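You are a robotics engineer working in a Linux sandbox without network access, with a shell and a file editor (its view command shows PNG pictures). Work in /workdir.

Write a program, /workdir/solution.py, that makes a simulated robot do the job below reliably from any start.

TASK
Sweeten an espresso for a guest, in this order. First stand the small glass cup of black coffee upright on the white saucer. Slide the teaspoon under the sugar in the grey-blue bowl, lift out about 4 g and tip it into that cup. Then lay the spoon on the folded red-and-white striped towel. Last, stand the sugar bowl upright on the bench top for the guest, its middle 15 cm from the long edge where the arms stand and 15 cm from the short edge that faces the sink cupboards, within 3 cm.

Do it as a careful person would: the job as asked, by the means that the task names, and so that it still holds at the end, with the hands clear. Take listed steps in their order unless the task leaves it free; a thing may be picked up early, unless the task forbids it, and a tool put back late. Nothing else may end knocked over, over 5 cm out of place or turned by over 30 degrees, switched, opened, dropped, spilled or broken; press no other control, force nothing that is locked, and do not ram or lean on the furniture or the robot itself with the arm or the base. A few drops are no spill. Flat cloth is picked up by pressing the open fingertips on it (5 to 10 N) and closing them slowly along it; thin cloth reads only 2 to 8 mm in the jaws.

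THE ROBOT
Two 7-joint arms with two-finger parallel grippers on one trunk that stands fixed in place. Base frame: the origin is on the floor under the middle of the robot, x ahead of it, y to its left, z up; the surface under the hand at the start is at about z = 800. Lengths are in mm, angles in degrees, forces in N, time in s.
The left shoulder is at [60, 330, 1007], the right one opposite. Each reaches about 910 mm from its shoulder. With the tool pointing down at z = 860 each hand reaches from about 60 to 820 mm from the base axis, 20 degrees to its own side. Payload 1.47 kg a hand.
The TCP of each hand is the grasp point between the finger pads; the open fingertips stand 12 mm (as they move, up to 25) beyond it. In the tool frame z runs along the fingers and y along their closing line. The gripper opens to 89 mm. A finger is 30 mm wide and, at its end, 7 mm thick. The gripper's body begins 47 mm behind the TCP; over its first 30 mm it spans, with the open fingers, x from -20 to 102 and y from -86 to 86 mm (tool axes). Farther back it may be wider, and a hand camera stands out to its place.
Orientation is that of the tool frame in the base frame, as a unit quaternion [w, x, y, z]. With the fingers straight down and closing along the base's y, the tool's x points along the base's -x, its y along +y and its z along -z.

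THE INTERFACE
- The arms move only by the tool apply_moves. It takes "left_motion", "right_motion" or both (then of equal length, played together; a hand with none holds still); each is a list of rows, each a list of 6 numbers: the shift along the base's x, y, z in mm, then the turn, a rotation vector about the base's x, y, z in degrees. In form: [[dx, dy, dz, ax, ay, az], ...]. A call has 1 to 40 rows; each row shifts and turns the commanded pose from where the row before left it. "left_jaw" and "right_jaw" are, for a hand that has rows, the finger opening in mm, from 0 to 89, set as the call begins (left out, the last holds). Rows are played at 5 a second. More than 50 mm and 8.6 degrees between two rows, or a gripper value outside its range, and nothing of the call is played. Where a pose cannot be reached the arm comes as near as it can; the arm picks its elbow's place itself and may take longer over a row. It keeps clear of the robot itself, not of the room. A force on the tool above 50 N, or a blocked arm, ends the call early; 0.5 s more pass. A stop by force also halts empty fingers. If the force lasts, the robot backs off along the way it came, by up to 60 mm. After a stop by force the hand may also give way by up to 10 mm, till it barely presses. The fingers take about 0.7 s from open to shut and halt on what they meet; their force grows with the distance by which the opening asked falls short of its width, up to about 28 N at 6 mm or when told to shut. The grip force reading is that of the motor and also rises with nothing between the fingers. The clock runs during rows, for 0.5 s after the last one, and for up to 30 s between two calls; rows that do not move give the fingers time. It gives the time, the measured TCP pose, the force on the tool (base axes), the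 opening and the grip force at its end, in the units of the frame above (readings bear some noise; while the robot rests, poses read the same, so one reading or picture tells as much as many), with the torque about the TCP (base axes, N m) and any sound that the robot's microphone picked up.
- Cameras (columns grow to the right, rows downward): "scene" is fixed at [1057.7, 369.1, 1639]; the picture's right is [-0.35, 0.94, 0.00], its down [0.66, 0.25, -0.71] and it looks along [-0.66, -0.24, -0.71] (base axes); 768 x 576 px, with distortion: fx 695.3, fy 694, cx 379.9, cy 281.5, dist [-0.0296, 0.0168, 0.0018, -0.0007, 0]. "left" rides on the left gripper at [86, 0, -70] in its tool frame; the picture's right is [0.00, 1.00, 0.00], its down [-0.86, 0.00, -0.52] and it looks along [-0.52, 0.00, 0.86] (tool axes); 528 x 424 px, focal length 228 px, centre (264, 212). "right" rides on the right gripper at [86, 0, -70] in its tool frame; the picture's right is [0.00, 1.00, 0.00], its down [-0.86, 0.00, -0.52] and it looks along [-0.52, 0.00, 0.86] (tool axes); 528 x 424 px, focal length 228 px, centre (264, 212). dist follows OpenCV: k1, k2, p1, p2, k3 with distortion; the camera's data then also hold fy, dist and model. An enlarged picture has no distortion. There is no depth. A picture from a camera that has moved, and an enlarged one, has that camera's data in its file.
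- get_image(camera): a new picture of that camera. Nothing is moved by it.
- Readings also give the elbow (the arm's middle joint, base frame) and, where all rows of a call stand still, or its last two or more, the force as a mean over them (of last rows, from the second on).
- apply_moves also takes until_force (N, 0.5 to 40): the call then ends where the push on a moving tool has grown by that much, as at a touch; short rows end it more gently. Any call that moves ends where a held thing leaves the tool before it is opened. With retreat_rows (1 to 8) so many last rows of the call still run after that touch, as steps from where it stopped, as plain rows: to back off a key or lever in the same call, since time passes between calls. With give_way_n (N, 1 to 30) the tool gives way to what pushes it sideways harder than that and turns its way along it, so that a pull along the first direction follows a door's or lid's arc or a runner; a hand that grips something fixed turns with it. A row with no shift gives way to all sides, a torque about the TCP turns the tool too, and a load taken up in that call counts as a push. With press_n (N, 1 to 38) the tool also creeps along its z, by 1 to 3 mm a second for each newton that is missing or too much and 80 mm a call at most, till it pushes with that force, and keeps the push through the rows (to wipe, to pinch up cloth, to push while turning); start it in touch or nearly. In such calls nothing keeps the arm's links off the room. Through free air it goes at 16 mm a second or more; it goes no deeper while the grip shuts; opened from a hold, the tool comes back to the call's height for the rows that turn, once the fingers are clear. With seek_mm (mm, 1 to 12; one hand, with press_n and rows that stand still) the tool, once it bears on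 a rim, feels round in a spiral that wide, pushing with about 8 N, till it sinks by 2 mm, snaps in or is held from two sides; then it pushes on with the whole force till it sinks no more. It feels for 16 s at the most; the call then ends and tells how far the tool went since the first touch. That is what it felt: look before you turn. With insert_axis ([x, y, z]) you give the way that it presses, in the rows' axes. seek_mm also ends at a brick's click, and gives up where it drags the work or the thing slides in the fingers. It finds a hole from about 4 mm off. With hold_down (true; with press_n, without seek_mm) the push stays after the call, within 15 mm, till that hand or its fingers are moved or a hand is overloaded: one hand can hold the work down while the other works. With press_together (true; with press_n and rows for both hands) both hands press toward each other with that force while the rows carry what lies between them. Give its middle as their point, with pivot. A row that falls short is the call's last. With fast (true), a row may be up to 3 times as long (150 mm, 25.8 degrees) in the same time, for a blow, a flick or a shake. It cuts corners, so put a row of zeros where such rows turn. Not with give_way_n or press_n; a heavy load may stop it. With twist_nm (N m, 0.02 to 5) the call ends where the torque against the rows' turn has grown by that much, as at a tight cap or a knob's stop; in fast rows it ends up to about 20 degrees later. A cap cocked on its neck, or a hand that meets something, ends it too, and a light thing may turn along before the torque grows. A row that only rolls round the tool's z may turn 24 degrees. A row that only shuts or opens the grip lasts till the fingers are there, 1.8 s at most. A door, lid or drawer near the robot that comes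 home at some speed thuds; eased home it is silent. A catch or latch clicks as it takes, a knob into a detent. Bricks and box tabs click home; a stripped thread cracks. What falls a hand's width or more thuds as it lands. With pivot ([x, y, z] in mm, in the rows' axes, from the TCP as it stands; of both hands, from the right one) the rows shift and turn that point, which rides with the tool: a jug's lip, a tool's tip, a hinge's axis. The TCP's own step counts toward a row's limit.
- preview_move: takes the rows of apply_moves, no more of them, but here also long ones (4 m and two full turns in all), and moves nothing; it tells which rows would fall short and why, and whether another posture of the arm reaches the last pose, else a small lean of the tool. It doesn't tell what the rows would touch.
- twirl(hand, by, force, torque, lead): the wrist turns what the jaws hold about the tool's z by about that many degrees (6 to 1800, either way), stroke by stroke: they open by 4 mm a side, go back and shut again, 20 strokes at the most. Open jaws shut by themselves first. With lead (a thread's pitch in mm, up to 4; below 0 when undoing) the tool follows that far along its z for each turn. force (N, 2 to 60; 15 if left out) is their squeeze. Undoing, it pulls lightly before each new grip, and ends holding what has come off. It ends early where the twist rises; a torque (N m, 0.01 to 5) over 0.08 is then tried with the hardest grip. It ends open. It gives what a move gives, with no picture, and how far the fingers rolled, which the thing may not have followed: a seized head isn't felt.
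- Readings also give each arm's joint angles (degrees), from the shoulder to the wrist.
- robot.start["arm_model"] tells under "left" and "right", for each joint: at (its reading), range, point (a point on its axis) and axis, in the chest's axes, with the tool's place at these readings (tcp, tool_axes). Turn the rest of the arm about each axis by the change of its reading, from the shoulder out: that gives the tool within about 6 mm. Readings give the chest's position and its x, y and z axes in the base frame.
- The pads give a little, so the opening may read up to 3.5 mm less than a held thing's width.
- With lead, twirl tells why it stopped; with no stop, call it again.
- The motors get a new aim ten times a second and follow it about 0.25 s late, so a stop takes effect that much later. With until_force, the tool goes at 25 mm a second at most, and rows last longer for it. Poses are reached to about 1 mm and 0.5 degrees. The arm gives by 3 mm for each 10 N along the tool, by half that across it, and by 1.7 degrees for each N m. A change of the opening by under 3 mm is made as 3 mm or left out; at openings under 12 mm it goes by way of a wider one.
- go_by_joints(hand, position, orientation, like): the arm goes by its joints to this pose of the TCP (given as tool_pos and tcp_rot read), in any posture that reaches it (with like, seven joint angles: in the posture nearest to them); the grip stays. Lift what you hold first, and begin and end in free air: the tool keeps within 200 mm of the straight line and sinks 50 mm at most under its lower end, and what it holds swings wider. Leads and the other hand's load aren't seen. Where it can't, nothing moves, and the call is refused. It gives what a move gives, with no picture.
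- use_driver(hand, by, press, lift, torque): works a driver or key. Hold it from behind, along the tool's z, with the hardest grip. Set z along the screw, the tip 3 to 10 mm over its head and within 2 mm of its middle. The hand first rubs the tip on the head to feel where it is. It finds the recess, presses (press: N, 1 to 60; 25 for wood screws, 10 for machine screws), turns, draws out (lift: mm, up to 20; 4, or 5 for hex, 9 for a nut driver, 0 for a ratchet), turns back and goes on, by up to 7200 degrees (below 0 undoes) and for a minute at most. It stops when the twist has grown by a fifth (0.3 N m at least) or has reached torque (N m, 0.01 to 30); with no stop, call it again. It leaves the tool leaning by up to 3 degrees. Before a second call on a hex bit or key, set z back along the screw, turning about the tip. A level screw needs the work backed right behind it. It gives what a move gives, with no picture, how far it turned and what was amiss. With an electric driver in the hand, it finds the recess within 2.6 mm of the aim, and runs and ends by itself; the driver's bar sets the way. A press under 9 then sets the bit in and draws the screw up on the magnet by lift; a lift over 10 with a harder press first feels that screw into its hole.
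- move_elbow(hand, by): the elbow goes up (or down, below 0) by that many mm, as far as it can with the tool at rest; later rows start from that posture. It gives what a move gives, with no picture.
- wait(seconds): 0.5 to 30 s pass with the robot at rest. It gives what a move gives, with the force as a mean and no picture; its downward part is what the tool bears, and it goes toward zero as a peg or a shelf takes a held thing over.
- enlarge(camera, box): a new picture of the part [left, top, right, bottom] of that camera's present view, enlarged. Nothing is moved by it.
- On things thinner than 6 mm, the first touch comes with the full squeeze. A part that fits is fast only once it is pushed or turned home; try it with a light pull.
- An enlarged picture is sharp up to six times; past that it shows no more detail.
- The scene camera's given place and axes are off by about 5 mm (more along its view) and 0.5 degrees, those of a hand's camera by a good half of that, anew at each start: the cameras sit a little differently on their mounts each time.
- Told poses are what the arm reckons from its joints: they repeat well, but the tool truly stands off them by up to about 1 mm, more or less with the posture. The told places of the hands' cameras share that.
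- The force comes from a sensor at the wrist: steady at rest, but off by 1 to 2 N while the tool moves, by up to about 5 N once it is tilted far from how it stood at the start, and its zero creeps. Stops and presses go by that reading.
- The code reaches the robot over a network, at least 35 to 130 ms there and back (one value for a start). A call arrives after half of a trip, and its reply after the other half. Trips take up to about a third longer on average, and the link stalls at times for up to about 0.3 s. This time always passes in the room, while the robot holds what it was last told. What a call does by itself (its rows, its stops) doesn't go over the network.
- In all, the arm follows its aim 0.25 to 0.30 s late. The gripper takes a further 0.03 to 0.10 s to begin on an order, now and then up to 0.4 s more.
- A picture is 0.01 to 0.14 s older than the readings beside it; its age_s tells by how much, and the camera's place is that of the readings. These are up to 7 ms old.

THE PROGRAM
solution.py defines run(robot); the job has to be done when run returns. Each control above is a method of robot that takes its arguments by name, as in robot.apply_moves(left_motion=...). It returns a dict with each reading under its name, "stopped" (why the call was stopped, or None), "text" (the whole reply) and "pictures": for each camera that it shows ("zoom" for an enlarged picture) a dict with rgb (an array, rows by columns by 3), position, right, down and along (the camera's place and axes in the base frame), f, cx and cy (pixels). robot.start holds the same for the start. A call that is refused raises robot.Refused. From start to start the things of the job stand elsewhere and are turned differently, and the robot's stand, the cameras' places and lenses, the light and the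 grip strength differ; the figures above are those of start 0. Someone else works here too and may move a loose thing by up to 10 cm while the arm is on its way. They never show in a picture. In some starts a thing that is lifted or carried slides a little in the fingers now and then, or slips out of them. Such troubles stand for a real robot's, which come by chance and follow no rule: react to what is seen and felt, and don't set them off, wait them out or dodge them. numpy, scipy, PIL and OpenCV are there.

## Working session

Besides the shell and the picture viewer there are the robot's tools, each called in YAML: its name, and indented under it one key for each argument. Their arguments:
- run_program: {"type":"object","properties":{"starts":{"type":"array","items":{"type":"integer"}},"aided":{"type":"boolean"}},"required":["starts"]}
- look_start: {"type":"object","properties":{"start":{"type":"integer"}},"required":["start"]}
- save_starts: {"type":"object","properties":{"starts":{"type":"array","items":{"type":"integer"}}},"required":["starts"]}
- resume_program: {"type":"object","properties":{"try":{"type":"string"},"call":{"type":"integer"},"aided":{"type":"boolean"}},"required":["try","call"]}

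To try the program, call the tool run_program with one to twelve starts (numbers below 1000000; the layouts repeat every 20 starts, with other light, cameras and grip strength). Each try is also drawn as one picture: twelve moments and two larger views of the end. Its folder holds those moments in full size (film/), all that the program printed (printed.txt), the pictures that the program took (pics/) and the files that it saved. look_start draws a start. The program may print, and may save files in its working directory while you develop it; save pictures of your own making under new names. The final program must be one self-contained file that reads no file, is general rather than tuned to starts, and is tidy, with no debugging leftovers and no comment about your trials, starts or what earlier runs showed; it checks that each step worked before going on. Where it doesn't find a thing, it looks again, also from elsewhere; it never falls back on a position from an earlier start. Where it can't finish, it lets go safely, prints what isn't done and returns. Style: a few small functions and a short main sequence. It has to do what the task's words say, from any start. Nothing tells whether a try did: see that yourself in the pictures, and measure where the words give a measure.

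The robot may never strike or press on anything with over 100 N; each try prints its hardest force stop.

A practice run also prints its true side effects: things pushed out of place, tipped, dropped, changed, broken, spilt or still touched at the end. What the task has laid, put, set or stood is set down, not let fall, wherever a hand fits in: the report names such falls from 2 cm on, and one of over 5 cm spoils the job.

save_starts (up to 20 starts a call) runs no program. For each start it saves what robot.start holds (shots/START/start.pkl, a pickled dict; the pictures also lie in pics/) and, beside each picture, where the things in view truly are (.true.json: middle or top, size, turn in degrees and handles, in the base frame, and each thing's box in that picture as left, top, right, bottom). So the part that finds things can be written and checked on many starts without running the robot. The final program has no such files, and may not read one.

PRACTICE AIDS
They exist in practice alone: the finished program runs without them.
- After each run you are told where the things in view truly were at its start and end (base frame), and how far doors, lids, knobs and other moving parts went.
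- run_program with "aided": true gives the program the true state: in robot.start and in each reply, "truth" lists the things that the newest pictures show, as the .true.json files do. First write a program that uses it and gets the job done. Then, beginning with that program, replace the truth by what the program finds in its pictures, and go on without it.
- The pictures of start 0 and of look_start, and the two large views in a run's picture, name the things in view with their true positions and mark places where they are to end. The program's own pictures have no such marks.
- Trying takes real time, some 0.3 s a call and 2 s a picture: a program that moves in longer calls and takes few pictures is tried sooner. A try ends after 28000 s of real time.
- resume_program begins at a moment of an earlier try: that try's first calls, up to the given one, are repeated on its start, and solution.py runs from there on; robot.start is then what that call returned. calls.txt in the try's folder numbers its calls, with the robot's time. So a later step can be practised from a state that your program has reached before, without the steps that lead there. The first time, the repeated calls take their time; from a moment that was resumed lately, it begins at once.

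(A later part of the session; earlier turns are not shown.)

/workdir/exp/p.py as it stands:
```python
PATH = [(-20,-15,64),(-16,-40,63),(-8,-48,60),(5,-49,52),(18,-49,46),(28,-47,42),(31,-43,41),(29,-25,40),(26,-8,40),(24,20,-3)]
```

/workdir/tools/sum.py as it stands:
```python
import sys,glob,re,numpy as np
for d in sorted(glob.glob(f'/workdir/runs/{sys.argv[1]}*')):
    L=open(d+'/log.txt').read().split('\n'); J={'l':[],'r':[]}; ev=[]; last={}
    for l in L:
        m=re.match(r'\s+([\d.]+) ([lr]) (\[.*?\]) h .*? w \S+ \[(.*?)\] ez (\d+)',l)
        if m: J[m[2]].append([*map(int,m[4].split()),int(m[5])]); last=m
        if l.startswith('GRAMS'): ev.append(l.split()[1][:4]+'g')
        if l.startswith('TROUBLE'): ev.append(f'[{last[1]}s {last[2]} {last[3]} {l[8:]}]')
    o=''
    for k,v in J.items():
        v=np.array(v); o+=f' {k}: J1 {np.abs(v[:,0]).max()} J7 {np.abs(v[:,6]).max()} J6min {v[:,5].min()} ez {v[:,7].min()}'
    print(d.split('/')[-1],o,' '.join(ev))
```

run_program:
  starts: [202,207,210,211,215,218]
  aided: true

```text
start 202: the program ran to its end; ended at 285 s after 158 calls; force stops 0; side effects: none; picture: runs/035_start202/film.png
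truly, at the start (base frame, mm): small glass cup middle [771.0, 165.0, 838.0], turned 20.0 degrees; saucer middle [475.0, 120.0, 810.0], turned 160.0 degrees; teaspoon middle [591.0, -328.0, 807.0], turned -25.0 degrees; sugar bowl middle [500.0, -100.0, 883.0], turned -90.0 degrees; folded tea towel middle [720.0, -138.0, 808.0], turned 177.0 degrees; coffee bench front top [520.0, 470.0, 800.0], turned -90.0 degrees; sugar box middle [500.0, -100.0, 827.0], turned -90.0 degrees; steam machine brew button middle [738.0, 697.0, 1031.0], slid to -0.0 (shut 0.0, open 2.0); folding cup shelf middle [701.0, 778.0, 945.0], turned to 92.0 degrees (shut 0.0, open 92.0); steam machine capsule lid middle [777.0, 757.0, 1105.0], turned to -0.0 degrees (shut 0.0, open 100.0); steam wand middle [771.0, 707.0, 940.0], turned to 0.0 degrees (shut 0.0, open 72.0)
truly, at the end (base frame, mm): small glass cup middle [488.0, 126.0, 844.0], turned 23.0 degrees; saucer middle [475.0, 120.0, 810.0], turned 160.0 degrees; teaspoon middle [717.0, -138.0, 824.0], turned 17.0 degrees; sugar bowl middle [530.0, -328.0, 829.0], turned -88.0 degrees; folded tea towel middle [720.0, -138.0, 808.0], turned 177.0 degrees; coffee bench front top [520.0, 470.0, 800.0], turned -90.0 degrees; sugar box middle [500.0, -100.0, 827.0], turned -90.0 degrees; steel waste bowl middle [920.0, -370.0, 835.0], turned -90.0 degrees; used mild coffee capsule middle [924.0, -390.0, 817.0], turned -20.0 degrees; wooden capsule tray middle [925.0, -145.0, 809.0], turned -93.0 degrees; dark coffee capsule middle [883.0, -71.0, 818.0], turned -38.0 degrees; used vanilla coffee capsule middle [717.0, 637.0, 814.0], turned -86.0 degrees; vanilla coffee capsule middle [968.0, -219.0, 818.0], turned -101.0 degrees
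truly, parts that move: steam machine brew button slides from 0 (shut) to 2 (open) mm: -0 at the start, -0 to -0 on the way, -0 at the end; folding cup shelf turns from 0 (shut) to 92 (open) degrees: 92 at the start, 92 to 92 on the way, 92 at the end; steam machine capsule lid turns from 0 (shut) to 100 (open) degrees: -0 at the start, -0 to -0 on the way, -0 at the end; steam wand turns from 0 (shut) to 72 (open) degrees: 0 at the start, 0 to 0 on the way, 0 at the end; milk spout turns from 0 (shut) to 75 (open) degrees: 0 at the start, 0 to 0 on the way, 0 at the end; froth dial turns from -60 (shut) to 60 (open) degrees: 60 at the start, 60 to 60 on the way, 60 at the end; latte machine capsule lid turns from 0 (shut) to 85 (open) degrees: -0 at the start, -0 to -0 on the way, -0 at the end; latte button slides from 0 (shut) to 2 (open) mm: -0 at the start, -0 to -0 on the way, -0 at the end
The spoon was lost from sight.
The job is done.

start 207: the program ran to its end; ended at 261 s after 136 calls; force stops 0; side effects: none; picture: runs/035_start207/film.png
truly, at the start (base frame, mm): small glass cup middle [700.0, 472.0, 838.0], turned -160.0 degrees; saucer middle [433.0, 385.0, 810.0], turned 20.0 degrees; teaspoon middle [412.0, -246.0, 807.0], turned 156.0 degrees; sugar bowl middle [450.0, -50.0, 883.0], turned -90.0 degrees; folded tea towel middle [647.0, -90.0, 808.0], turned 5.0 degrees; coffee bench front top [470.0, 520.0, 800.0], turned -90.0 degrees; sugar box middle [450.0, -50.0, 827.0], turned -90.0 degrees; cup size dial middle [682.0, 745.0, 1063.0], turned to -50.0 degrees (shut -50.0, open 50.0); steam machine brew button middle [688.0, 747.0, 1031.0], slid to -0.0 (shut 0.0, open 2.0); folding cup shelf middle [651.0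, 829.0, 945.0], turned to 92.0 degrees (shut 0.0, open 92.0); steam machine capsule lid middle [727.0, 808.0, 1105.0], turned to -0.0 degrees (shut 0.0, open 100.0)
truly, at the end (base frame, mm): small glass cup middle [422.0, 390.0, 844.0], turned 154.0 degrees; saucer middle [433.0, 385.0, 810.0], turned 20.0 degrees; teaspoon middle [649.0, -90.0, 824.0], turned 22.0 degrees; sugar bowl middle [480.0, -280.0, 829.0], turned -91.0 degrees; folded tea towel middle [647.0, -89.0, 808.0], turned 5.0 degrees; coffee bench front top [470.0, 520.0, 800.0], turned -90.0 degrees; sugar box middle [450.0, -50.0, 827.0], turned -90.0 degrees; decaf coffee capsule middle [824.0, -116.0, 818.0], turned 55.0 degrees; steel waste bowl middle [870.0, -320.0, 835.0], turned -90.0 degrees; vanilla coffee capsule middle [872.0, -169.0, 818.0], turned 105.0 degrees; decaf coffee capsule middle [873.0, -118.0, 818.0], turned -180.0 degrees; cup size dial middle [682.0, 745.0, 1063.0], turned to -50.0 degrees (shut -50.0, open 50.0); steam machine brew button middle [688.0, 747.0, 1031.0], slid to -0.0 (shut 0.0, open 2.0); wooden capsule tray middle [875.0, -95.0, 809.0], turned -93.0 degrees; dark coffee capsule middle [833.0, -21.0, 818.0], turned -38.0 degrees; used vanilla coffee capsule middle [667.0, 687.0, 814.0], turned -86.0 degrees
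truly, parts that move: cup size dial turns from -50 (shut) to 50 (open) degrees: -50 at the start, -50 to -50 on the way, -50 at the end; steam machine brew button slides from 0 (shut) to 2 (open) mm: -0 at the start, -0 to -0 on the way, -0 at the end; folding cup shelf turns from 0 (shut) to 92 (open) degrees: 92 at the start, 92 to 92 on the way, 92 at the end; steam machine capsule lid turns from 0 (shut) to 100 (open) degrees: -0 at the start, -0 to -0 on the way, -0 at the end; froth dial turns from -60 (shut) to 60 (open) degrees: 60 at the start, 60 to 60 on the way, 60 at the end; latte machine capsule lid turns from 0 (shut) to 85 (open) degrees: -0 at the start, -0 to -0 on the way, -0 at the end; espresso button slides from 0 (shut) to 2 (open) mm: -0 at the start, -0 to -0 on the way, -0 at the end; long coffee button slides from 0 (shut) to 2 (open) mm: -0 at the start, -0 to -0 on the way, -0 at the end
The job is done.

start 210: the program ran to its end; ended at 248 s after 135 calls; force stops 0; side effects: none; picture: runs/035_start210/film.png
truly, at the start (base frame, mm): small glass cup middle [660.0, 314.0, 838.0], turned 130.0 degrees; saucer middle [360.0, 441.0, 810.0], turned 174.0 degrees; teaspoon middle [396.0, -306.0, 807.0], turned -3.0 degrees; sugar bowl middle [400.0, 0.0, 883.0], turned -90.0 degrees; folded tea towel middle [602.0, -39.0, 808.0], turned -108.0 degrees; coffee bench front top [420.0, 570.0, 800.0], turned -90.0 degrees; sugar box middle [400.0, 0.0, 827.0], turned -90.0 degrees; cup size dial middle [632.0, 795.0, 1063.0], turned to -50.0 degrees (shut -50.0, open 50.0); steam machine brew button middle [638.0, 797.0, 1031.0], slid to -0.0 (shut 0.0, open 2.0); folding cup shelf middle [601.0, 878.0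, 945.0], turned to 92.0 degrees (shut 0.0, open 92.0); steam wand middle [671.0, 807.0, 940.0], turned to 0.0 degrees (shut 0.0, open 72.0)
truly, at the end (base frame, mm): small glass cup middle [363.0, 450.0, 844.0], turned 89.0 degrees; saucer middle [360.0, 441.0, 810.0], turned 174.0 degrees; teaspoon middle [600.0, -43.0, 824.0], turned 28.0 degrees; sugar bowl middle [427.0, -230.0, 829.0], turned -87.0 degrees; folded tea towel middle [602.0, -39.0, 808.0], turned -108.0 degrees; coffee bench front top [420.0, 570.0, 800.0], turned -90.0 degrees; sugar box middle [400.0, 0.0, 827.0], turned -90.0 degrees; decaf coffee capsule middle [774.0, -66.0, 818.0], turned 55.0 degrees; steel waste bowl middle [820.0, -270.0, 835.0], turned -90.0 degrees; used dark coffee capsule middle [817.0, -251.0, 817.0], turned -90.0 degrees; vanilla coffee capsule middle [822.0, -119.0, 818.0], turned 105.0 degrees; decaf coffee capsule middle [823.0, -68.0, 818.0], turned -180.0 degrees; double-wall glass mug middle [807.0, 513.0, 852.0], turned -6.0 degrees; froth dial middle [842.0, 236.0, 1029.0], turned to 60.0 degrees (shut -60.0, open 60.0); wooden capsule tray middle [825.0, -45.0, 809.0], turned -93.0 degrees; dark coffee capsule middle [783.0, 29.0, 818.0], turned -38.0 degrees
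truly, parts that move: cup size dial turns from -50 (shut) to 50 (open) degrees: -50 at the start, -50 to -50 on the way, -50 at the end; steam machine brew button slides from 0 (shut) to 2 (open) mm: -0 at the start, -0 to -0 on the way, -0 at the end; folding cup shelf turns from 0 (shut) to 92 (open) degrees: 92 at the start, 92 to 92 on the way, 92 at the end; steam wand turns from 0 (shut) to 72 (open) degrees: 0 at the start, 0 to 0 on the way, 0 at the end; froth dial turns from -60 (shut) to 60 (open) degrees: 60 at the start, 60 to 60 on the way, 60 at the end; latte machine capsule lid turns from 0 (shut) to 85 (open) degrees: -0 at the start, -0 to -0 on the way, -0 at the end; espresso button slides from 0 (shut) to 2 (open) mm: -0 at the start, -0 to -0 on the way, -0 at the end; long coffee button slides from 0 (shut) to 2 (open) mm: -0 at the start, -0 to -0 on the way, -0 at the end
The job is done.

start 211: the program ran to its end; ended at 268 s after 142 calls; force stops 0; side effects: none; picture: runs/035_start211/film.png
truly, at the start (base frame, mm): small glass cup middle [776.0, 287.0, 838.0], turned -167.0 degrees; saucer middle [537.0, 363.0, 810.0], turned 168.0 degrees; teaspoon middle [404.0, -266.0, 807.0], turned 92.0 degrees; sugar bowl middle [500.0, -100.0, 883.0], turned -90.0 degrees; folded tea towel middle [690.0, -117.0, 808.0], turned -110.0 degrees; coffee bench front top [520.0, 470.0, 800.0], turned -90.0 degrees; sugar box middle [500.0, -100.0, 827.0], turned -90.0 degrees; folding cup shelf middle [701.0, 778.0, 945.0], turned to 92.0 degrees (shut 0.0, open 92.0)
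truly, at the end (base frame, mm): small glass cup middle [529.0, 355.0, 844.0], turned -144.0 degrees; saucer middle [537.0, 363.0, 810.0], turned 168.0 degrees; teaspoon middle [688.0, -119.0, 824.0], turned 19.0 degrees; sugar bowl middle [532.0, -328.0, 829.0], turned -90.0 degrees; folded tea towel middle [690.0, -117.0, 808.0], turned -110.0 degrees; coffee bench front top [520.0, 470.0, 800.0], turned -90.0 degrees; sugar box middle [500.0, -100.0, 827.0], turned -90.0 degrees; decaf coffee capsule middle [874.0, -166.0, 818.0], turned 55.0 degrees; steel waste bowl middle [920.0, -370.0, 835.0], turned -90.0 degrees; used mild coffee capsule middle [924.0, -390.0, 817.0], turned -20.0 degrees; vanilla coffee capsule middle [922.0, -219.0, 818.0], turned 105.0 degrees; decaf coffee capsule middle [923.0, -168.0, 818.0], turned -180.0 degrees; wooden capsule tray middle [925.0, -145.0, 809.0], turned -93.0 degrees; dark coffee capsule middle [883.0, -71.0, 818.0], turned -38.0 degrees; used vanilla coffee capsule middle [717.0, 637.0, 814.0], turned -86.0 degrees; vanilla coffee capsule middle [968.0, -219.0, 818.0], turned -101.0 degrees
truly, parts that move: folding cup shelf turns from 0 (shut) to 92 (open) degrees: 92 at the start, 92 to 92 on the way, 92 at the end; milk spout turns from 0 (shut) to 75 (open) degrees: 0 at the start, 0 to 0 on the way, 0 at the end; froth dial turns from -60 (shut) to 60 (open) degrees: 60 at the start, 60 to 60 on the way, 60 at the end; latte machine capsule lid turns from 0 (shut) to 85 (open) degrees: -0 at the start, -0 to -0 on the way, -0 at the end
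The job is done.

start 215: the program ran to its end; ended at 318 s after 181 calls; force stops 0; side effects: none; picture: runs/035_start215/film.png
truly, at the start (base frame, mm): small glass cup middle [706.0, 405.0, 838.0], turned -76.0 degrees; saucer middle [458.0, 176.0, 810.0], turned 28.0 degrees; teaspoon middle [436.0, -234.0, 807.0], turned 111.0 degrees; sugar bowl middle [500.0, -50.0, 883.0], turned -90.0 degrees; folded tea towel middle [676.0, -100.0, 808.0], turned 92.0 degrees; coffee bench front top [520.0, 520.0, 800.0], turned -90.0 degrees; sugar box middle [500.0, -50.0, 827.0], turned -90.0 degrees; cup size dial middle [732.0, 745.0, 1063.0], turned to -50.0 degrees (shut -50.0, open 50.0); steam machine brew button middle [738.0, 747.0, 1031.0], slid to -0.0 (shut 0.0, open 2.0)
truly, at the end (base frame, mm): small glass cup middle [459.0, 162.0, 844.0], turned -93.0 degrees; saucer middle [458.0, 176.0, 810.0], turned 28.0 degrees; teaspoon middle [678.0, -101.0, 824.0], turned 20.0 degrees; sugar bowl middle [527.0, -281.0, 829.0], turned -86.0 degrees; folded tea towel middle [676.0, -101.0, 808.0], turned 92.0 degrees; coffee bench front top [520.0, 520.0, 800.0], turned -90.0 degrees; sugar box middle [500.0, -50.0, 827.0], turned -90.0 degrees; decaf coffee capsule middle [874.0, -116.0, 818.0], turned 55.0 degrees; steel waste bowl middle [920.0, -320.0, 835.0], turned -90.0 degrees; used dark coffee capsule middle [917.0, -301.0, 817.0], turned -90.0 degrees; used mild coffee capsule middle [924.0, -340.0, 817.0], turned -20.0 degrees; vanilla coffee capsule middle [922.0, -169.0, 818.0], turned 105.0 degrees; decaf coffee capsule middle [923.0, -118.0, 818.0], turned -180.0 degrees; wooden capsule tray middle [925.0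, -95.0, 809.0], turned -93.0 degrees; dark coffee capsule middle [883.0, -21.0, 818.0], turned -38.0 degrees; vanilla coffee capsule middle [968.0, -169.0, 818.0], turned -101.0 degrees
truly, parts that move: cup size dial turns from -50 (shut) to 50 (open) degrees: -50 at the start, -50 to -50 on the way, -50 at the end; steam machine brew button slides from 0 (shut) to 2 (open) mm: -0 at the start, -0 to -0 on the way, -0 at the end; milk spout turns from 0 (shut) to 75 (open) degrees: 0 at the start, 0 to 0 on the way, 0 at the end; froth dial turns from -60 (shut) to 60 (open) degrees: 60 at the start, 60 to 60 on the way, 60 at the end; latte machine capsule lid turns from 0 (shut) to 85 (open) degrees: -0 at the start, -0 to -0 on the way, -0 at the end; steam wand turns from 0 (shut) to 72 (open) degrees: 0 at the start, 0 to 0 on the way, 0 at the end
The cup slipped out of the left hand.
The spoon slipped out of the right hand.
The job is done.

start 218: the program ran to its end; ended at 225 s after 125 calls; force stops 0; side effects: none; picture: runs/035_start218/film.png
truly, at the start (base frame, mm): small glass cup middle [624.0, 312.0, 838.0], turned 66.0 degrees; saucer middle [392.0, 178.0, 810.0], turned -98.0 degrees; teaspoon middle [525.0, -306.0, 807.0], turned 75.0 degrees; sugar bowl middle [450.0, -100.0, 883.0], turned -90.0 degrees; folded tea towel middle [676.0, -310.0, 808.0], turned 178.0 degrees; coffee bench front top [470.0, 470.0, 800.0], turned -90.0 degrees; sugar box middle [450.0, -100.0, 827.0], turned -90.0 degrees
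truly, at the end (base frame, mm): small glass cup middle [398.0, 190.0, 844.0], turned 73.0 degrees; saucer middle [392.0, 178.0, 810.0], turned -98.0 degrees; teaspoon middle [671.0, -310.0, 824.0], turned 2.0 degrees; sugar bowl middle [483.0, -331.0, 829.0], turned -90.0 degrees; folded tea towel middle [676.0, -310.0, 808.0], turned 178.0 degrees; coffee bench front top [470.0, 470.0, 800.0], turned -90.0 degrees; sugar box middle [450.0, -100.0, 827.0], turned -90.0 degrees; steel waste bowl middle [870.0, -370.0, 835.0], turned -90.0 degrees; decaf coffee capsule middle [824.0, -166.0, 818.0], turned 55.0 degrees; used dark coffee capsule middle [867.0, -351.0, 817.0], turned -90.0 degrees; cup size dial middle [682.0, 695.0, 1063.0], turned to -50.0 degrees (shut -50.0, open 50.0); used mild coffee capsule middle [874.0, -390.0, 817.0], turned -20.0 degrees; steam machine brew button middle [688.0, 697.0, 1031.0], slid to -0.0 (shut 0.0, open 2.0); vanilla coffee capsule middle [872.0, -219.0, 818.0], turned 105.0 degrees; used vanilla coffee capsule middle [667.0, 637.0, 814.0], turned -86.0 degrees; decaf coffee capsule middle [873.0, -168.0, 818.0], turned -180.0 degrees
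truly, parts that move: milk spout turns from 0 (shut) to 75 (open) degrees: 0 at the start, 0 to 0 on the way, 0 at the end; froth dial turns from -60 (shut) to 60 (open) degrees: 60 at the start, 60 to 60 on the way, 60 at the end; cup size dial turns from -50 (shut) to 50 (open) degrees: -50 at the start, -50 to -50 on the way, -50 at the end; steam machine brew button slides from 0 (shut) to 2 (open) mm: -0 at the start, -0 to -0 on the way, -0 at the end; latte machine capsule lid turns from 0 (shut) to 85 (open) degrees: -0 at the start, -0 to -0 on the way, -0 at the end; steam wand turns from 0 (shut) to 72 (open) degrees: 0 at the start, 0 to 0 on the way, 0 at the end; folding cup shelf turns from 0 (shut) to 92 (open) degrees: 92 at the start, 92 to 92 on the way, 92 at the end
The job is done.
```

```bash
cd /workdir && ls runs | tail -12 && wc -l src/*.py && cat tools/mk.sh && python3 tools/sum.py 035; cat runs/034_start27/log.txt | head -100
```

```text
032_start211
033_start202
033_start211
033_start214
033_start218
034_start27
035_start202
035_start207
035_start210
035_start211
035_start215
035_start218
   34 src/aided.py
  224 src/arm.py
   31 src/benchpour.py
   61 src/debug.py
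  125 src/fit.py
  474 src/job.py
  194 src/see.py
   10 src/x.py
 1153 total
#!/bin/sh
cd /workdir; for p in "$@"; do cat src/$p.py; done > solution.py; python -c "import solution" ; rm -f log.txt
035_start202  l: J1 162 J7 128 J6min 11 ez 1159 r: J1 60 J7 151 J6min 37 ez 1174 [82.2s r [ 504. -326.  972.] the spoon was lost from sight] 4.08g
035_start207  l: J1 120 J7 136 J6min 16 ez 1185 r: J1 65 J7 144 J6min 36 ez 1219 5.04g 4.28g
035_start210  l: J1 125 J7 134 J6min 5 ez 1245 r: J1 55 J7 132 J6min 36 ez 1233 4.78g 3.54g
035_start211  l: J1 96 J7 132 J6min 17 ez 1150 r: J1 130 J7 151 J6min 28 ez 1161 4.00g
035_start215  l: J1 126 J7 152 J6min 18 ez 1181 r: J1 66 J7 151 J6min 25 ez 1201 [37.6s l [641. 358. 902.] the cup slipped out of the left hand] [117.7s r [ 518. -289.  854.] the spoon slipped out of the right hand] 4.22g
035_start218  l: J1 108 J7 139 J6min 27 ez 1173 r: J1 85 J7 148 J6min 37 ez 1230 3.69g
STEP survey
   rec 1 fingers
   fit 0.95 of 0.5 [-0.9 -0.4 -0.2  0.   0.   0. ]
SEE fingers [-0.9 -0.4 -0.2]
   rec 2 fingers
   fit 0.82 of 0.5 [ 2.2 -1.9 -1.9  0.   0.   0. ]
SEE fingers [ 2.2 -1.9 -1.9]
   84.9 r [ 514. -290. 1080.] h 0 F [0.1, -0.2, -0.1] w 88.8 [ -2  -4   7 103   1  81   5] ez 1303 
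   rec 3 corner
   fit 0.84 of 0.15 [-269.8 -136.3    0.    -0.1    0.     0. ]
SEE corner [ 328.8 -429.4  800. ] 0 err [-1.2  0.6]
STEP seat_cup
   87.1 l [ 503.  302. 1048.] h -31 F [0.2, -1.0, -0.3] w 88.8 [ -1 -24  -1 136  20  46 -44] ez 1296 
   rec 4 saucer
   fit 0.9 of 0.22 [-108.6  105.4    0.     0.     0.     0. ]
   rec 5 saucerZ
   fit 0.88 of 0.38 [0.2 0.5 0.  0.  0.  0. ]
SEE saucer [432.8 385.5 800. ] 0 err [-0.2  0.5]
   89.3 l [ 598.  320. 1048.] h -1 F [0.0, -0.4, -0.2] w 88.8 [-10  -8  11 123   2  37  -2] ez 1304 
   rec 6 cup
   fit 0.4 of 0.08 [ 68.6 155.8   0.    0.    0.    0. ]
   rec 7 cupZ
   fit 0.57 of 0.3 [1.9 1.4 0.  0.  0.  0. ]
   fit 0.31 of 0.3 [   0.     0.     0.  -157.3    0.     0. ]
SEE cup [712.9 476.9 800. ] -157 err [0.7 0.5]
   92.3 l [711. 476. 987.] h 35 F [-0.6, -0.3, -1.0] w 82.0 [-12  18   1 102 -29  30  46] ez 1268 
   rec 8 cupZ
   fit 0.78 of 0.3 [0.4 0.1 0.  0.  0.  0. ]
   fit 0.26 of 0.3 [ 0.   0.   0.  -0.8  0.   0. ]
SEE cup [712.6 476.7 800. ] -157 err [0.3 0.2]
   96.5 l [710. 474. 908.] h 35 F [-0.1, -0.3, -0.5] w 82.0 [ -8  25  -4 106 -37  20  55] ez 1252 
   rec 9 cupZ
   fit 0.8 of 0.3 [-0.1  0.4  0.   0.   0.   0. ]
   fit 0.14 of 0.3 [  0.    0.    0.  -78.3   0.    0. ]
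SEE cup [712.8 476.3 800. ] -157 err [ 0.6 -0.1]
   99.4 l [710. 476. 859.] h 35 F [-0.4, -0.4, -0.6] w 82.0 [ -7  30  -6 107 -43  15  62] ez 1235 
   rec 10 cupZ
   fit 0.86 of 0.3 [0.3 0.3 0.  0.  0.  0. ]
   fit 0.12 of 0.3 [  0.    0.    0.  122.1   0.    0. ]
SEE cup [712.7 475.9 800. ] -157 err [ 0.5 -0.6]
   101.7 l [710. 475. 859.] h 35 F [0.0, -0.1, 2.1] w 55.9 [ -7  30  -6 107 -43  15  63] ez 1235 
   103.5 l [710. 475. 902.] h 35 F [0.0, 0.2, -1.5] w 55.9 [-10  25  -2 106 -39  20  57] ez 1250 
   108.2 l [432. 383. 902.] h 72 F [-0.5, 0.4, -1.4] w 55.9 [  9 -16  -2 150 -48  50 113] ez 1303 
   rec 11 saucerZ
   fit 0.55 of 0.38 [0.8 0.7 0.  0.  0.  0. ]
SEE saucer [433.6 386.3 800. ] 0 err [0.6 1.3]
   109.2 l [433. 384. 902.] h 72 F [-0.5, 0.3, -1.5] w 55.9 [  9 -15  -2 149 -48  50 113] ez 1303 
   114.0 l [434. 384. 866.] h 72 F [-1.0, 0.4, 0.3] w 55.9 [  8 -10  -2 151 -52  45 119] ez 1305 stopped in row 21 (left hand): the force on the tool changed by as much as was a
   115.4 l [434. 384. 866.] h 72 F [-0.9, 0.3, -0.4] w 82.0 [  8 -10  -2 151 -52  45 119] ez 1305 
   117.2 l [433. 383. 976.] h 72 F [-1.1, 0.1, -0.6] w 82.0 [ 10 -23   0 144 -40  61 103] ez 1297 
   rec 12 cupZ
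   fit 0.82 of 0.3 [1.4 0.5 0.  0.  0.  0. ]
   fit 0.28 of 0.3 [   0.     0.     0.  -124.1    0.     0. ]
SEE cup [435.  386.7 806. ] 0 err [0.5 0.1]
   rec 13 saucerZ
   fit 0.84 of 0.38 [ 0.2 -0.8  0.   0.   0.   0. ]
SEE saucer [433.8 385.5 800. ] 0 err [0.8 0.5]
   121.6 l [ 451.  390. 1047.] h -47 F [0.1, -0.8, -0.7] w 88.8 [ 54 -58 -56 134 -30  64 -32] ez 1187 
BY JOINTS from [ 54 -58 -56 134 -30  64 -32]
   124.0 l [ 450.  391. 1048.] h -46 F [0.0, -0.8, -0.3] w 88.8 [ 19 -33 -34 136   7  57 -62] ez 1276 
STEP sweeten
   126.4 r [ 450. -170. 1047.] h 63 F [-0.3, -0.3, -0.1] w 88.8 [ 16 -25  -3 136  25  54 -62] ez 1294 
   rec 14 bowl
   fit 0.6 of 0.15 [-21.4  83.1  54.    0.    0.    0. ]
   rec 15 bowlZ
   fit 0.62 of 0.3 [ 1.1 -0.5  0.   0.   0.   0. ]
SEE bowl [450.5 -50.7 854. ] 0 err [ 0.5 -0.7]
   129.6 r [ 447. -326. 1047.] h 59 F [-0.5, 0.0, -0.1] w 88.8 [  8 -28 -18 135  20  62 -75] ez 1289 
   rec 16 spoon
   fit 0.11 of 0.01 [-33.4 136.1   0.  287.7   0.    0. ]
   rec 17 spoonZ
   fit 0.64 of 0.32 [-1.3  1.4  0.   0.9 34.1  0. ]
   shades [np.float32(0.94), np.float32(0.75)] pitch 34.1
SEE spoon [ 440.  -161.3  826.4] -71 err [-2.   4.7]
   139.1 r [ 446. -174.  978.] h -72 F [-0.1, 0.2, 0.0] w 21.6 [ -9  -6  13 125  36  74  61] ez 1304 
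   rec 18 spoonZ
   fit 0.39 of 0.32 [-2.7  0.8  0.  -0.  39.6  0. ]
   shades [np.float32(0.48), np.float32(0.54)] pitch 39.6
   rec 19 spoon
   fit 0.05 of 0.01 [-42.8 132.7   0.  288.9   0.    0. ]
   rec 20 spoonZ
   fit 0.36 of 0.32 [ 6.5 -0.6  0.  -0.8 39.4  0. ]
   shades [np.float32(0.48), np.float32(0.53)] pitch 39.4
   fit 0.03 of 0.01 [ 97.2 185.7   0.   97.    0.    0. ]
   rec 21 spoonZ
   fit 0.36 of 0.32 [ -1.6 -13.4   0.  -19.4  30.3   0. ]
   shades [np.float32(0.76), np.float32(0.0)] pitch 30.3
   fit 0.01 of 0.01 [-108.8  204.4    0.    88.     0.     0. ]
   rec 22 spoonZ
   fit 0.28 of 0.32 [12.4 -9.5  0.  15.7 24.2  0. ]
SEE spoon None
TROUBLE the spoon was lost from sight
   145.6 l [ 450.  391. 1048.] h -46 F [0.0, -0.7, -0.5] w 88.8 [ 19 -33 -34 136   7  57 -62] ez 1276 
   146.4 l [ 450.  391. 1048.] h -46 F [0.0, -0.8, -0.6] w 88.8 [ 19 -33 -34 136   7  57 -62] ez 1276 
BY JOINTS from [ 19 -33 -34 136   7  57 -62]
   148.1 l [ 450.  391. 1048.] h -46 F [0.0, -1.3, -0.6] w 88.8 [ 19 -33 -34 136   7  57 -62] ez 1276 
   149.3 r [ 446. -174.  978.] h -71 F [-0.2, 0.2, 0.1] w 33.6 [ -9  -6  13 125  36  74  61] ez 1304 
   150.7 r [ 454. -200. 1019.] h -71 F [-0.1, 0.2, 0.1] w 33.6 [-10  -7  10 119  34  81  62] ez 1304 
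   151.6 r [ 454. -200. 1018.] h -71 F [0.0, 0.3, 0.2] w 33.6 [-10  -6  10 119  34  81  62] ez 1304 
   155.5 r [ 463. -423. 1047.] h 33 F [-0.7, -0.4, -0.5] w 88.3 [ -2 -28 -19 136  17  53 -60] ez 1290 
```

```bash
cd /workdir && cat src/arm.py src/fit.py
```

```text
"""Sweetens an espresso: cup onto the saucer, a spoon of sugar into it, spoon onto the towel, bowl to the guest."""
from contextlib import suppress

import cv2
import numpy as np
from scipy.spatial.transform import Rotation

BENCH = 800.0
SHOULDER = {"left": np.array([60.0, 330.0]), "right": np.array([60.0, -330.0])}


class Trouble(Exception):
    """A step that could not be completed."""


# ---------------------------------------------------------------- poses

def shift(x=0.0, y=0.0, z=0.0):
    pose = np.eye(4)
    pose[:3, 3] = x, y, z
    return pose


def turn(axis, degrees):
    pose = np.eye(4)
    pose[:3, :3] = Rotation.from_euler(axis, degrees, degrees=True).as_matrix()
    return pose


def place(xy, z, heading=0.0, pitch=0.0):
    """A frame at (xy, z) whose x axis has this heading and dips by pitch."""
    return shift(xy[0], xy[1], z) @ turn("z", heading) @ turn("y", pitch)


def tool(lean=0.0):
    """Fingers down, camera ahead, the hand leaning back by so many degrees."""
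    return turn("y", -lean) @ turn("x", 180)


def apply(pose, points):
    return np.asarray(points, float) @ pose[:3, :3].T + pose[:3, 3]


def wrap(degrees):
    return (degrees + 180) % 360 - 180


def bearing(vector):
    return np.degrees(np.arctan2(vector[1], vector[0]))


def unit(heading):
    return np.array([np.cos(np.radians(heading)), np.sin(np.radians(heading))])


def heading_of(pose):
    """Heading of a tool pose: where its camera side faces, from its closing line."""
    return wrap(bearing(pose[:2, 1]) + 90)


def pitch_of(pose):
    return -np.degrees(np.arcsin(pose[2, 0]))


def difference(start, end):
    spin = Rotation.from_matrix(end[:3, :3] @ start[:3, :3].T).as_rotvec(degrees=True)
    return np.r_[end[:3, 3] - start[:3, 3], spin]


def within(start, end, millimetres, degrees):
    step = difference(start, end)
    return np.linalg.norm(step[:3]) < millimetres and np.linalg.norm(step[3:]) < degrees


def advance(pose, step):
    out = pose.copy()
    out[:3, 3] += step[:3]
    out[:3, :3] = Rotation.from_rotvec(step[3:], degrees=True).as_matrix() @ pose[:3, :3]
    return out


# ---------------------------------------------------------------- arms

CAMERA = shift(86, 0, -70)


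class Arm:
    def __init__(self, robot, side, readings):
        self.robot, self.side, self.readings = robot, side, readings
        self.aim = self.pose
        self.load = self.taken_at = None
        self.camera_error = np.zeros(3)
        self.corner = np.full(2, -np.inf)

    def read(self, name):
        return self.readings[f"{self.side}_{name}"]

    @property
    def pose(self):
        w, x, y, z = self.read("tcp_rot")
        pose = shift(*self.read("tool_pos"))
        pose[:3, :3] = Rotation.from_quat([x, y, z, w]).as_matrix()
        return pose

    def holding(self):
        """What is in the hand, if it has not slipped out."""
        if self.read("width") < 1.5 or f"{self.side} hand): the held thing left" in str(self.readings.get("stopped")):
            self.load = None
        return self.load

    def make_sure(self):
        load = self.load
        if load and not self.holding():
            raise Trouble(f"the {load} slipped out of the {self.side} hand")

    def play(self, rows, jaw=None, **options):
        """Plays rows; returns why they were stopped, or None."""
        if jaw is not None:
            options[f"{self.side}_jaw"] = float(jaw)
        for first in range(0, len(rows), 40):
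            options[f"{self.side}_motion"] = np.asarray(rows[first:first + 40], float).tolist()
            self.readings.update(self.robot.apply_moves(**options))
            if self.readings["stopped"]:
                break
        return self.readings["stopped"]

    def follow(self, poses, speed=200.0, spin=40.0, rest=0, **options):
        """Goes through the poses at mm/s and degrees/s; returns why it stopped, or None."""
        rows, at = [], self.aim
        for pose in poses:
            step = difference(at, pose)
            seconds = max(np.linalg.norm(step[:3]) / speed, np.linalg.norm(step[3:]) / spin)
            count = max(1, int(np.ceil(5 * seconds - 0.05)))
            rows += [step / count] * count
            at = pose
        stopped = self.play(rows + [np.zeros(6)] * rest, **options)
        arrived = not stopped and within(at, self.pose, 2.5, 1.5)
        self.aim = advance(at, 0.4 * difference(at, self.pose)) if arrived else self.pose
        self.make_sure()
        return stopped

    def move(self, *poses, **options):
        """Goes through free air and makes sure of arriving."""
        if self.follow(poses, **options) or not within(poses[-1], self.pose, 6, 4):
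            raise Trouble(f"the {self.side} hand did not get where it was sent")

    def rise(self, height, **options):
        self.move(shift(z=height) @ self.aim, **options)

    def touch_down(self, depth, force, speed=10.0):
        """Goes straight down until it meets something."""
        if not self.follow([shift(z=-depth) @ self.aim], speed=speed, until_force=force):
            raise Trouble(f"the {self.side} hand met nothing on its way down")

    def swing(self, goal, **options):
        """Goes to a pose far off, turning the way round that the wrist's last joint allows."""
        start = self.aim
        here, there = self.reach(start[:2, 3]), self.reach(goal[:2, 3])
        joint = self.read("joint angles")[6] * (1 if self.side == "left" else -1)
        wound = joint + wrap(heading_of(start) - here - joint)
        sweep = 0.0 if within(start, goal, 30, 20) else wrap(heading_of(goal) - there) + there - wound - here
        rest = difference(start, turn("z", -sweep) @ goal)
        way = []
        for part in np.linspace(0, 1, int(abs(sweep) / 30) + 2)[1:]:
            pose = turn("z", sweep * part) @ advance(start, rest * part)
            pose[:3, 3] = start[:3, 3] + part * (goal[:3, 3] - start[:3, 3])
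            way.append(pose)
        self.move(*way, **options)

    def go_by_joints(self, goal, posture, **options):
        """Goes through wide free air into a known posture, whatever turns the joints have gathered."""
        x, y, z, w = Rotation.from_matrix(goal[:3, :3]).as_quat()
        try:
            self.readings.update(self.robot.go_by_joints(hand=self.side, position=goal[:3, 3].tolist(),
                                                         orientation=[w, x, y, z], like=posture))
        except self.robot.Refused as refusal:
            raise Trouble(f"the {self.side} arm could not change its posture") from refusal
        self.aim = self.pose
        self.make_sure()
        self.move(goal, **options)

    def take(self, thing, narrowest, widest):
        """Shuts the fingers on a thing of known width."""
        self.play([np.zeros(6)] * 2, jaw=0)
        if not narrowest < self.read("width") < widest:
            raise Trouble(f"the {self.side} hand did not get the {thing}")
        self.load, self.taken_at = thing, self.aim

    def release(self, opening):
        self.load = None
        self.play([np.zeros(6)] * 2, jaw=opening)

    def reach(self, xy):
        """The bearing of a place from the shoulder."""
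        return bearing(xy - SHOULDER[self.side])

    def serves(self, places):
        """Which places are on the bench and within reach."""
        return (places > self.corner).all(1) & (np.linalg.norm(places - SHOULDER[self.side], axis=1) < 810)

    def room(self, xy, overhang):
        """How far a hand at xy must turn aside for its wrist, so far behind, to have room beside the shoulder."""
        far = np.linalg.norm(xy - SHOULDER[self.side])
        return np.degrees(np.arccos(np.clip((far ** 2 + overhang ** 2 - 340 ** 2) / (2 * far * overhang), -1, 1)))

    def outward(self, xy, overhang):
        """A heading at xy that keeps the wrist on the arm's own side."""
        return self.reach(xy) + self.room(xy, overhang) * (1 if self.side == "right" else -1)

    def corrected(self, picture):
        position = picture["position"] - self.pose[:3, :3] @ self.camera_error
        return {**picture, "position": position, "along": np.asarray(picture["along"])}

    def picture(self):
        return self.corrected(self.robot.get_image(camera=self.side)["pictures"][self.side])

    def close_up(self, point, radius):
        """An enlarged picture of what lies within radius of a point."""
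        ray = apply(np.linalg.inv(self.pose @ CAMERA @ turn("y", -31)), point)
        size, scale = np.array([528.0, 424.0]), 228.0 / max(ray[2], 1.0)
        half = np.clip(scale * radius / size[1], 1 / 12, 0.5) * size
        middle = np.clip(size / 2 + scale * np.array([ray[1], -ray[0]]), half, size - half)
        box = [int(round(edge)) for edge in np.r_[middle - half, middle + half]]
        return self.corrected(self.robot.enlarge(camera=self.side, box=box)["pictures"]["zoom"])


# ---------------------------------------------------------------- fitting outlines to pictures

def axes(picture):
    return np.array([picture["right"], picture["down"], picture["along"]])


def project(picture, points):
    """Pixel places, as column + 1j * row, of points in the base frame."""
    ray = (points - picture["position"]) @ axes(picture).T
    return (ray[..., 0] + 1j * ray[..., 1]) * picture["f"] / np.maximum(ray[..., 2], 1) + picture["cx"] + 1j * picture["cy"]


def on_plane(picture, mask, z):
    """Where the marked pixels lie, if they are at this height."""
    rays = np.c_[columns + 0.5 - picture["cx"], rows + 0.5 - picture["cy"], np.full(len(rows), picture["f"])] @ axes(picture)
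    return (picture["position"] + rays * (z - picture["position"][2]) / rays[:, 2:])[:, :2]


def sample(image, pixels):
    """The image's values at these pixels, zero outside it."""
    padded = np.pad(image, 1)
    return padded[np.clip(pixels.imag + 1, 0, image.shape[0] + 1).astype(int),
                  np.clip(pixels.real + 1, 0, image.shape[1] + 1).astype(int)]


def smooth(image, sigma):
    return cv2.GaussianBlur(np.float32(image), (0, 0), sigma)


def edge_field(picture, sigma, faint):
    """For each pixel the doubled direction of the edge there, of length 1 where it is clear."""
    image = smooth(np.log(picture["rgb"] + 25.0), 0.7)
    across, down = cv2.Sobel(image, -1, 1, 0), cv2.Sobel(image, -1, 0, 1)
    xx, yy, xy = (smooth(product.sum(2), sigma) for product in (across ** 2, down ** 2, across * down))
    power = xx + yy
    crest = cv2.dilate(power, np.ones((int(2 * sigma) * 2 + 1,) * 2))
    return (yy - xx - 2j * xy) / (np.sqrt(power * crest) + 6 * np.percentile(power, 25) + faint)


def line(*points):
    """The straight pieces between successive points."""
    points = np.array(points, float)
    return np.stack([points[:-1], points[1:]], 1)


def edge(start, end, count):
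    return line(*np.linspace(start, end, count + 1))


def mirrored(points):
    return np.r_[points, points * (1, -1, 1)]


def ring(radius, height, count=28):
    return line(*[(*radius * unit(angle), height) for angle in np.linspace(0, 360, count + 1)])


def posed(frame, steps, points):
    """The points under each step (x, y, z, heading, pitch, roll) from a frame."""
    spins = frame[:3, :3] @ Rotation.from_euler("ZYX", steps[:, 3:], degrees=True).as_matrix()
    return points @ spins.transpose(0, 2, 1) + apply(frame, steps[:, :3])[:, None]


def grid(x=0, y=0, z=0, heading=0, pitch=0, roll=0):
    return np.stack(np.meshgrid(x, y, z, heading, pitch, roll), -1).reshape(-1, 6).astype(float)


def span(half, step):
    return np.arange(-half, half + step / 2, step)


NEARBY = grid(span(24, 1.5), span(24, 1.5))


def rate(picture, field, outlines, marks, frame, steps):
    """For every step, from 0 to 1: how well all outlines lie on edges and all marks on their shades."""
    scores = []
    for some in np.array_split(steps, len(steps) // 4000 + 1):
        score = 1.0
        for outline in outlines:
            ends = project(picture, posed(frame, some, outline.reshape(-1, 3)))
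            along = np.conj(ends[:, 1::2] - ends[:, ::2]) ** 2
            match = sample(field, (ends[:, 1::2] + ends[:, ::2]) / 2) * along / (np.abs(along) + 1e-9)
            score = score * np.maximum(match.real.mean(1), 0.01) ** (1 / len(outlines))
        for shade, points in marks:
            score = score * sample(shade, project(picture, posed(frame, some, points.reshape(-1, 3)))).mean(1)
        scores.append(score)
    return np.concatenate(scores)


def blur_for(picture, frame, millimetres):
    return max(1.2, 0.4 * millimetres * picture["f"] / np.linalg.norm(frame[:3, 3] - picture["position"]))


def fit(picture, outlines, frame, steps, least, marks=(), faint=0.01):
    """Refines a grid of steps from a frame to the pose where the outlines fit best; None if it rates under least."""
    spread = np.array([values[1] - values[0] if len(values) > 2 else 0 for values in map(np.unique, steps.T)])
    chance = np.random.default_rng(0)
    for sigma in np.geomspace(blur_for(picture, frame, spread[:2].max()), 1.0, 5):
        scores = rate(picture, edge_field(picture, sigma, faint), outlines, marks, frame, steps)
        best = steps[np.argsort(-scores)[:60]]
        spread = spread * 0.55
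        steps = np.r_[best, np.repeat(best, 25, 0) + chance.normal(size=(25 * len(best), 6)) * spread]
    x, y, z, heading, pitch, roll = best[0]
    log('   fit', round(scores.max(), 2), 'of', least, best[0])
    return frame @ place((x, y), z, heading, pitch) @ turn("x", roll) if scores.max() > least else None


def scan(picture, allowed, outlines, spacing, least, marks, faint=0.01, **others):
    """Yields the likeliest places of outlines on the allowed part of the bench, from a grid so many mm apart."""
    frame = place(picture["position"], BENCH)
    reach = 1.3 * (picture["position"][2] - BENCH)
    steps = grid(span(reach, spacing), span(reach, spacing), **others)
    points = apply(frame, steps[:, :3])
    steps = steps[sample(np.ones(picture["rgb"].shape[:2], bool), project(picture, points)) & allowed(points[:, :2])]
    scores = rate(picture, edge_field(picture, blur_for(picture, frame, spacing), faint), outlines, marks, frame, steps)
    for _ in range(3 if len(steps) else 0):
        around = np.linalg.norm(steps[:, :2] - steps[scores.argmax(), :2], axis=1) < 45
        scores[around] = 0
        found = fit(picture, outlines, frame, steps[around], least, marks, faint)
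        if found is not None:
            yield found
```

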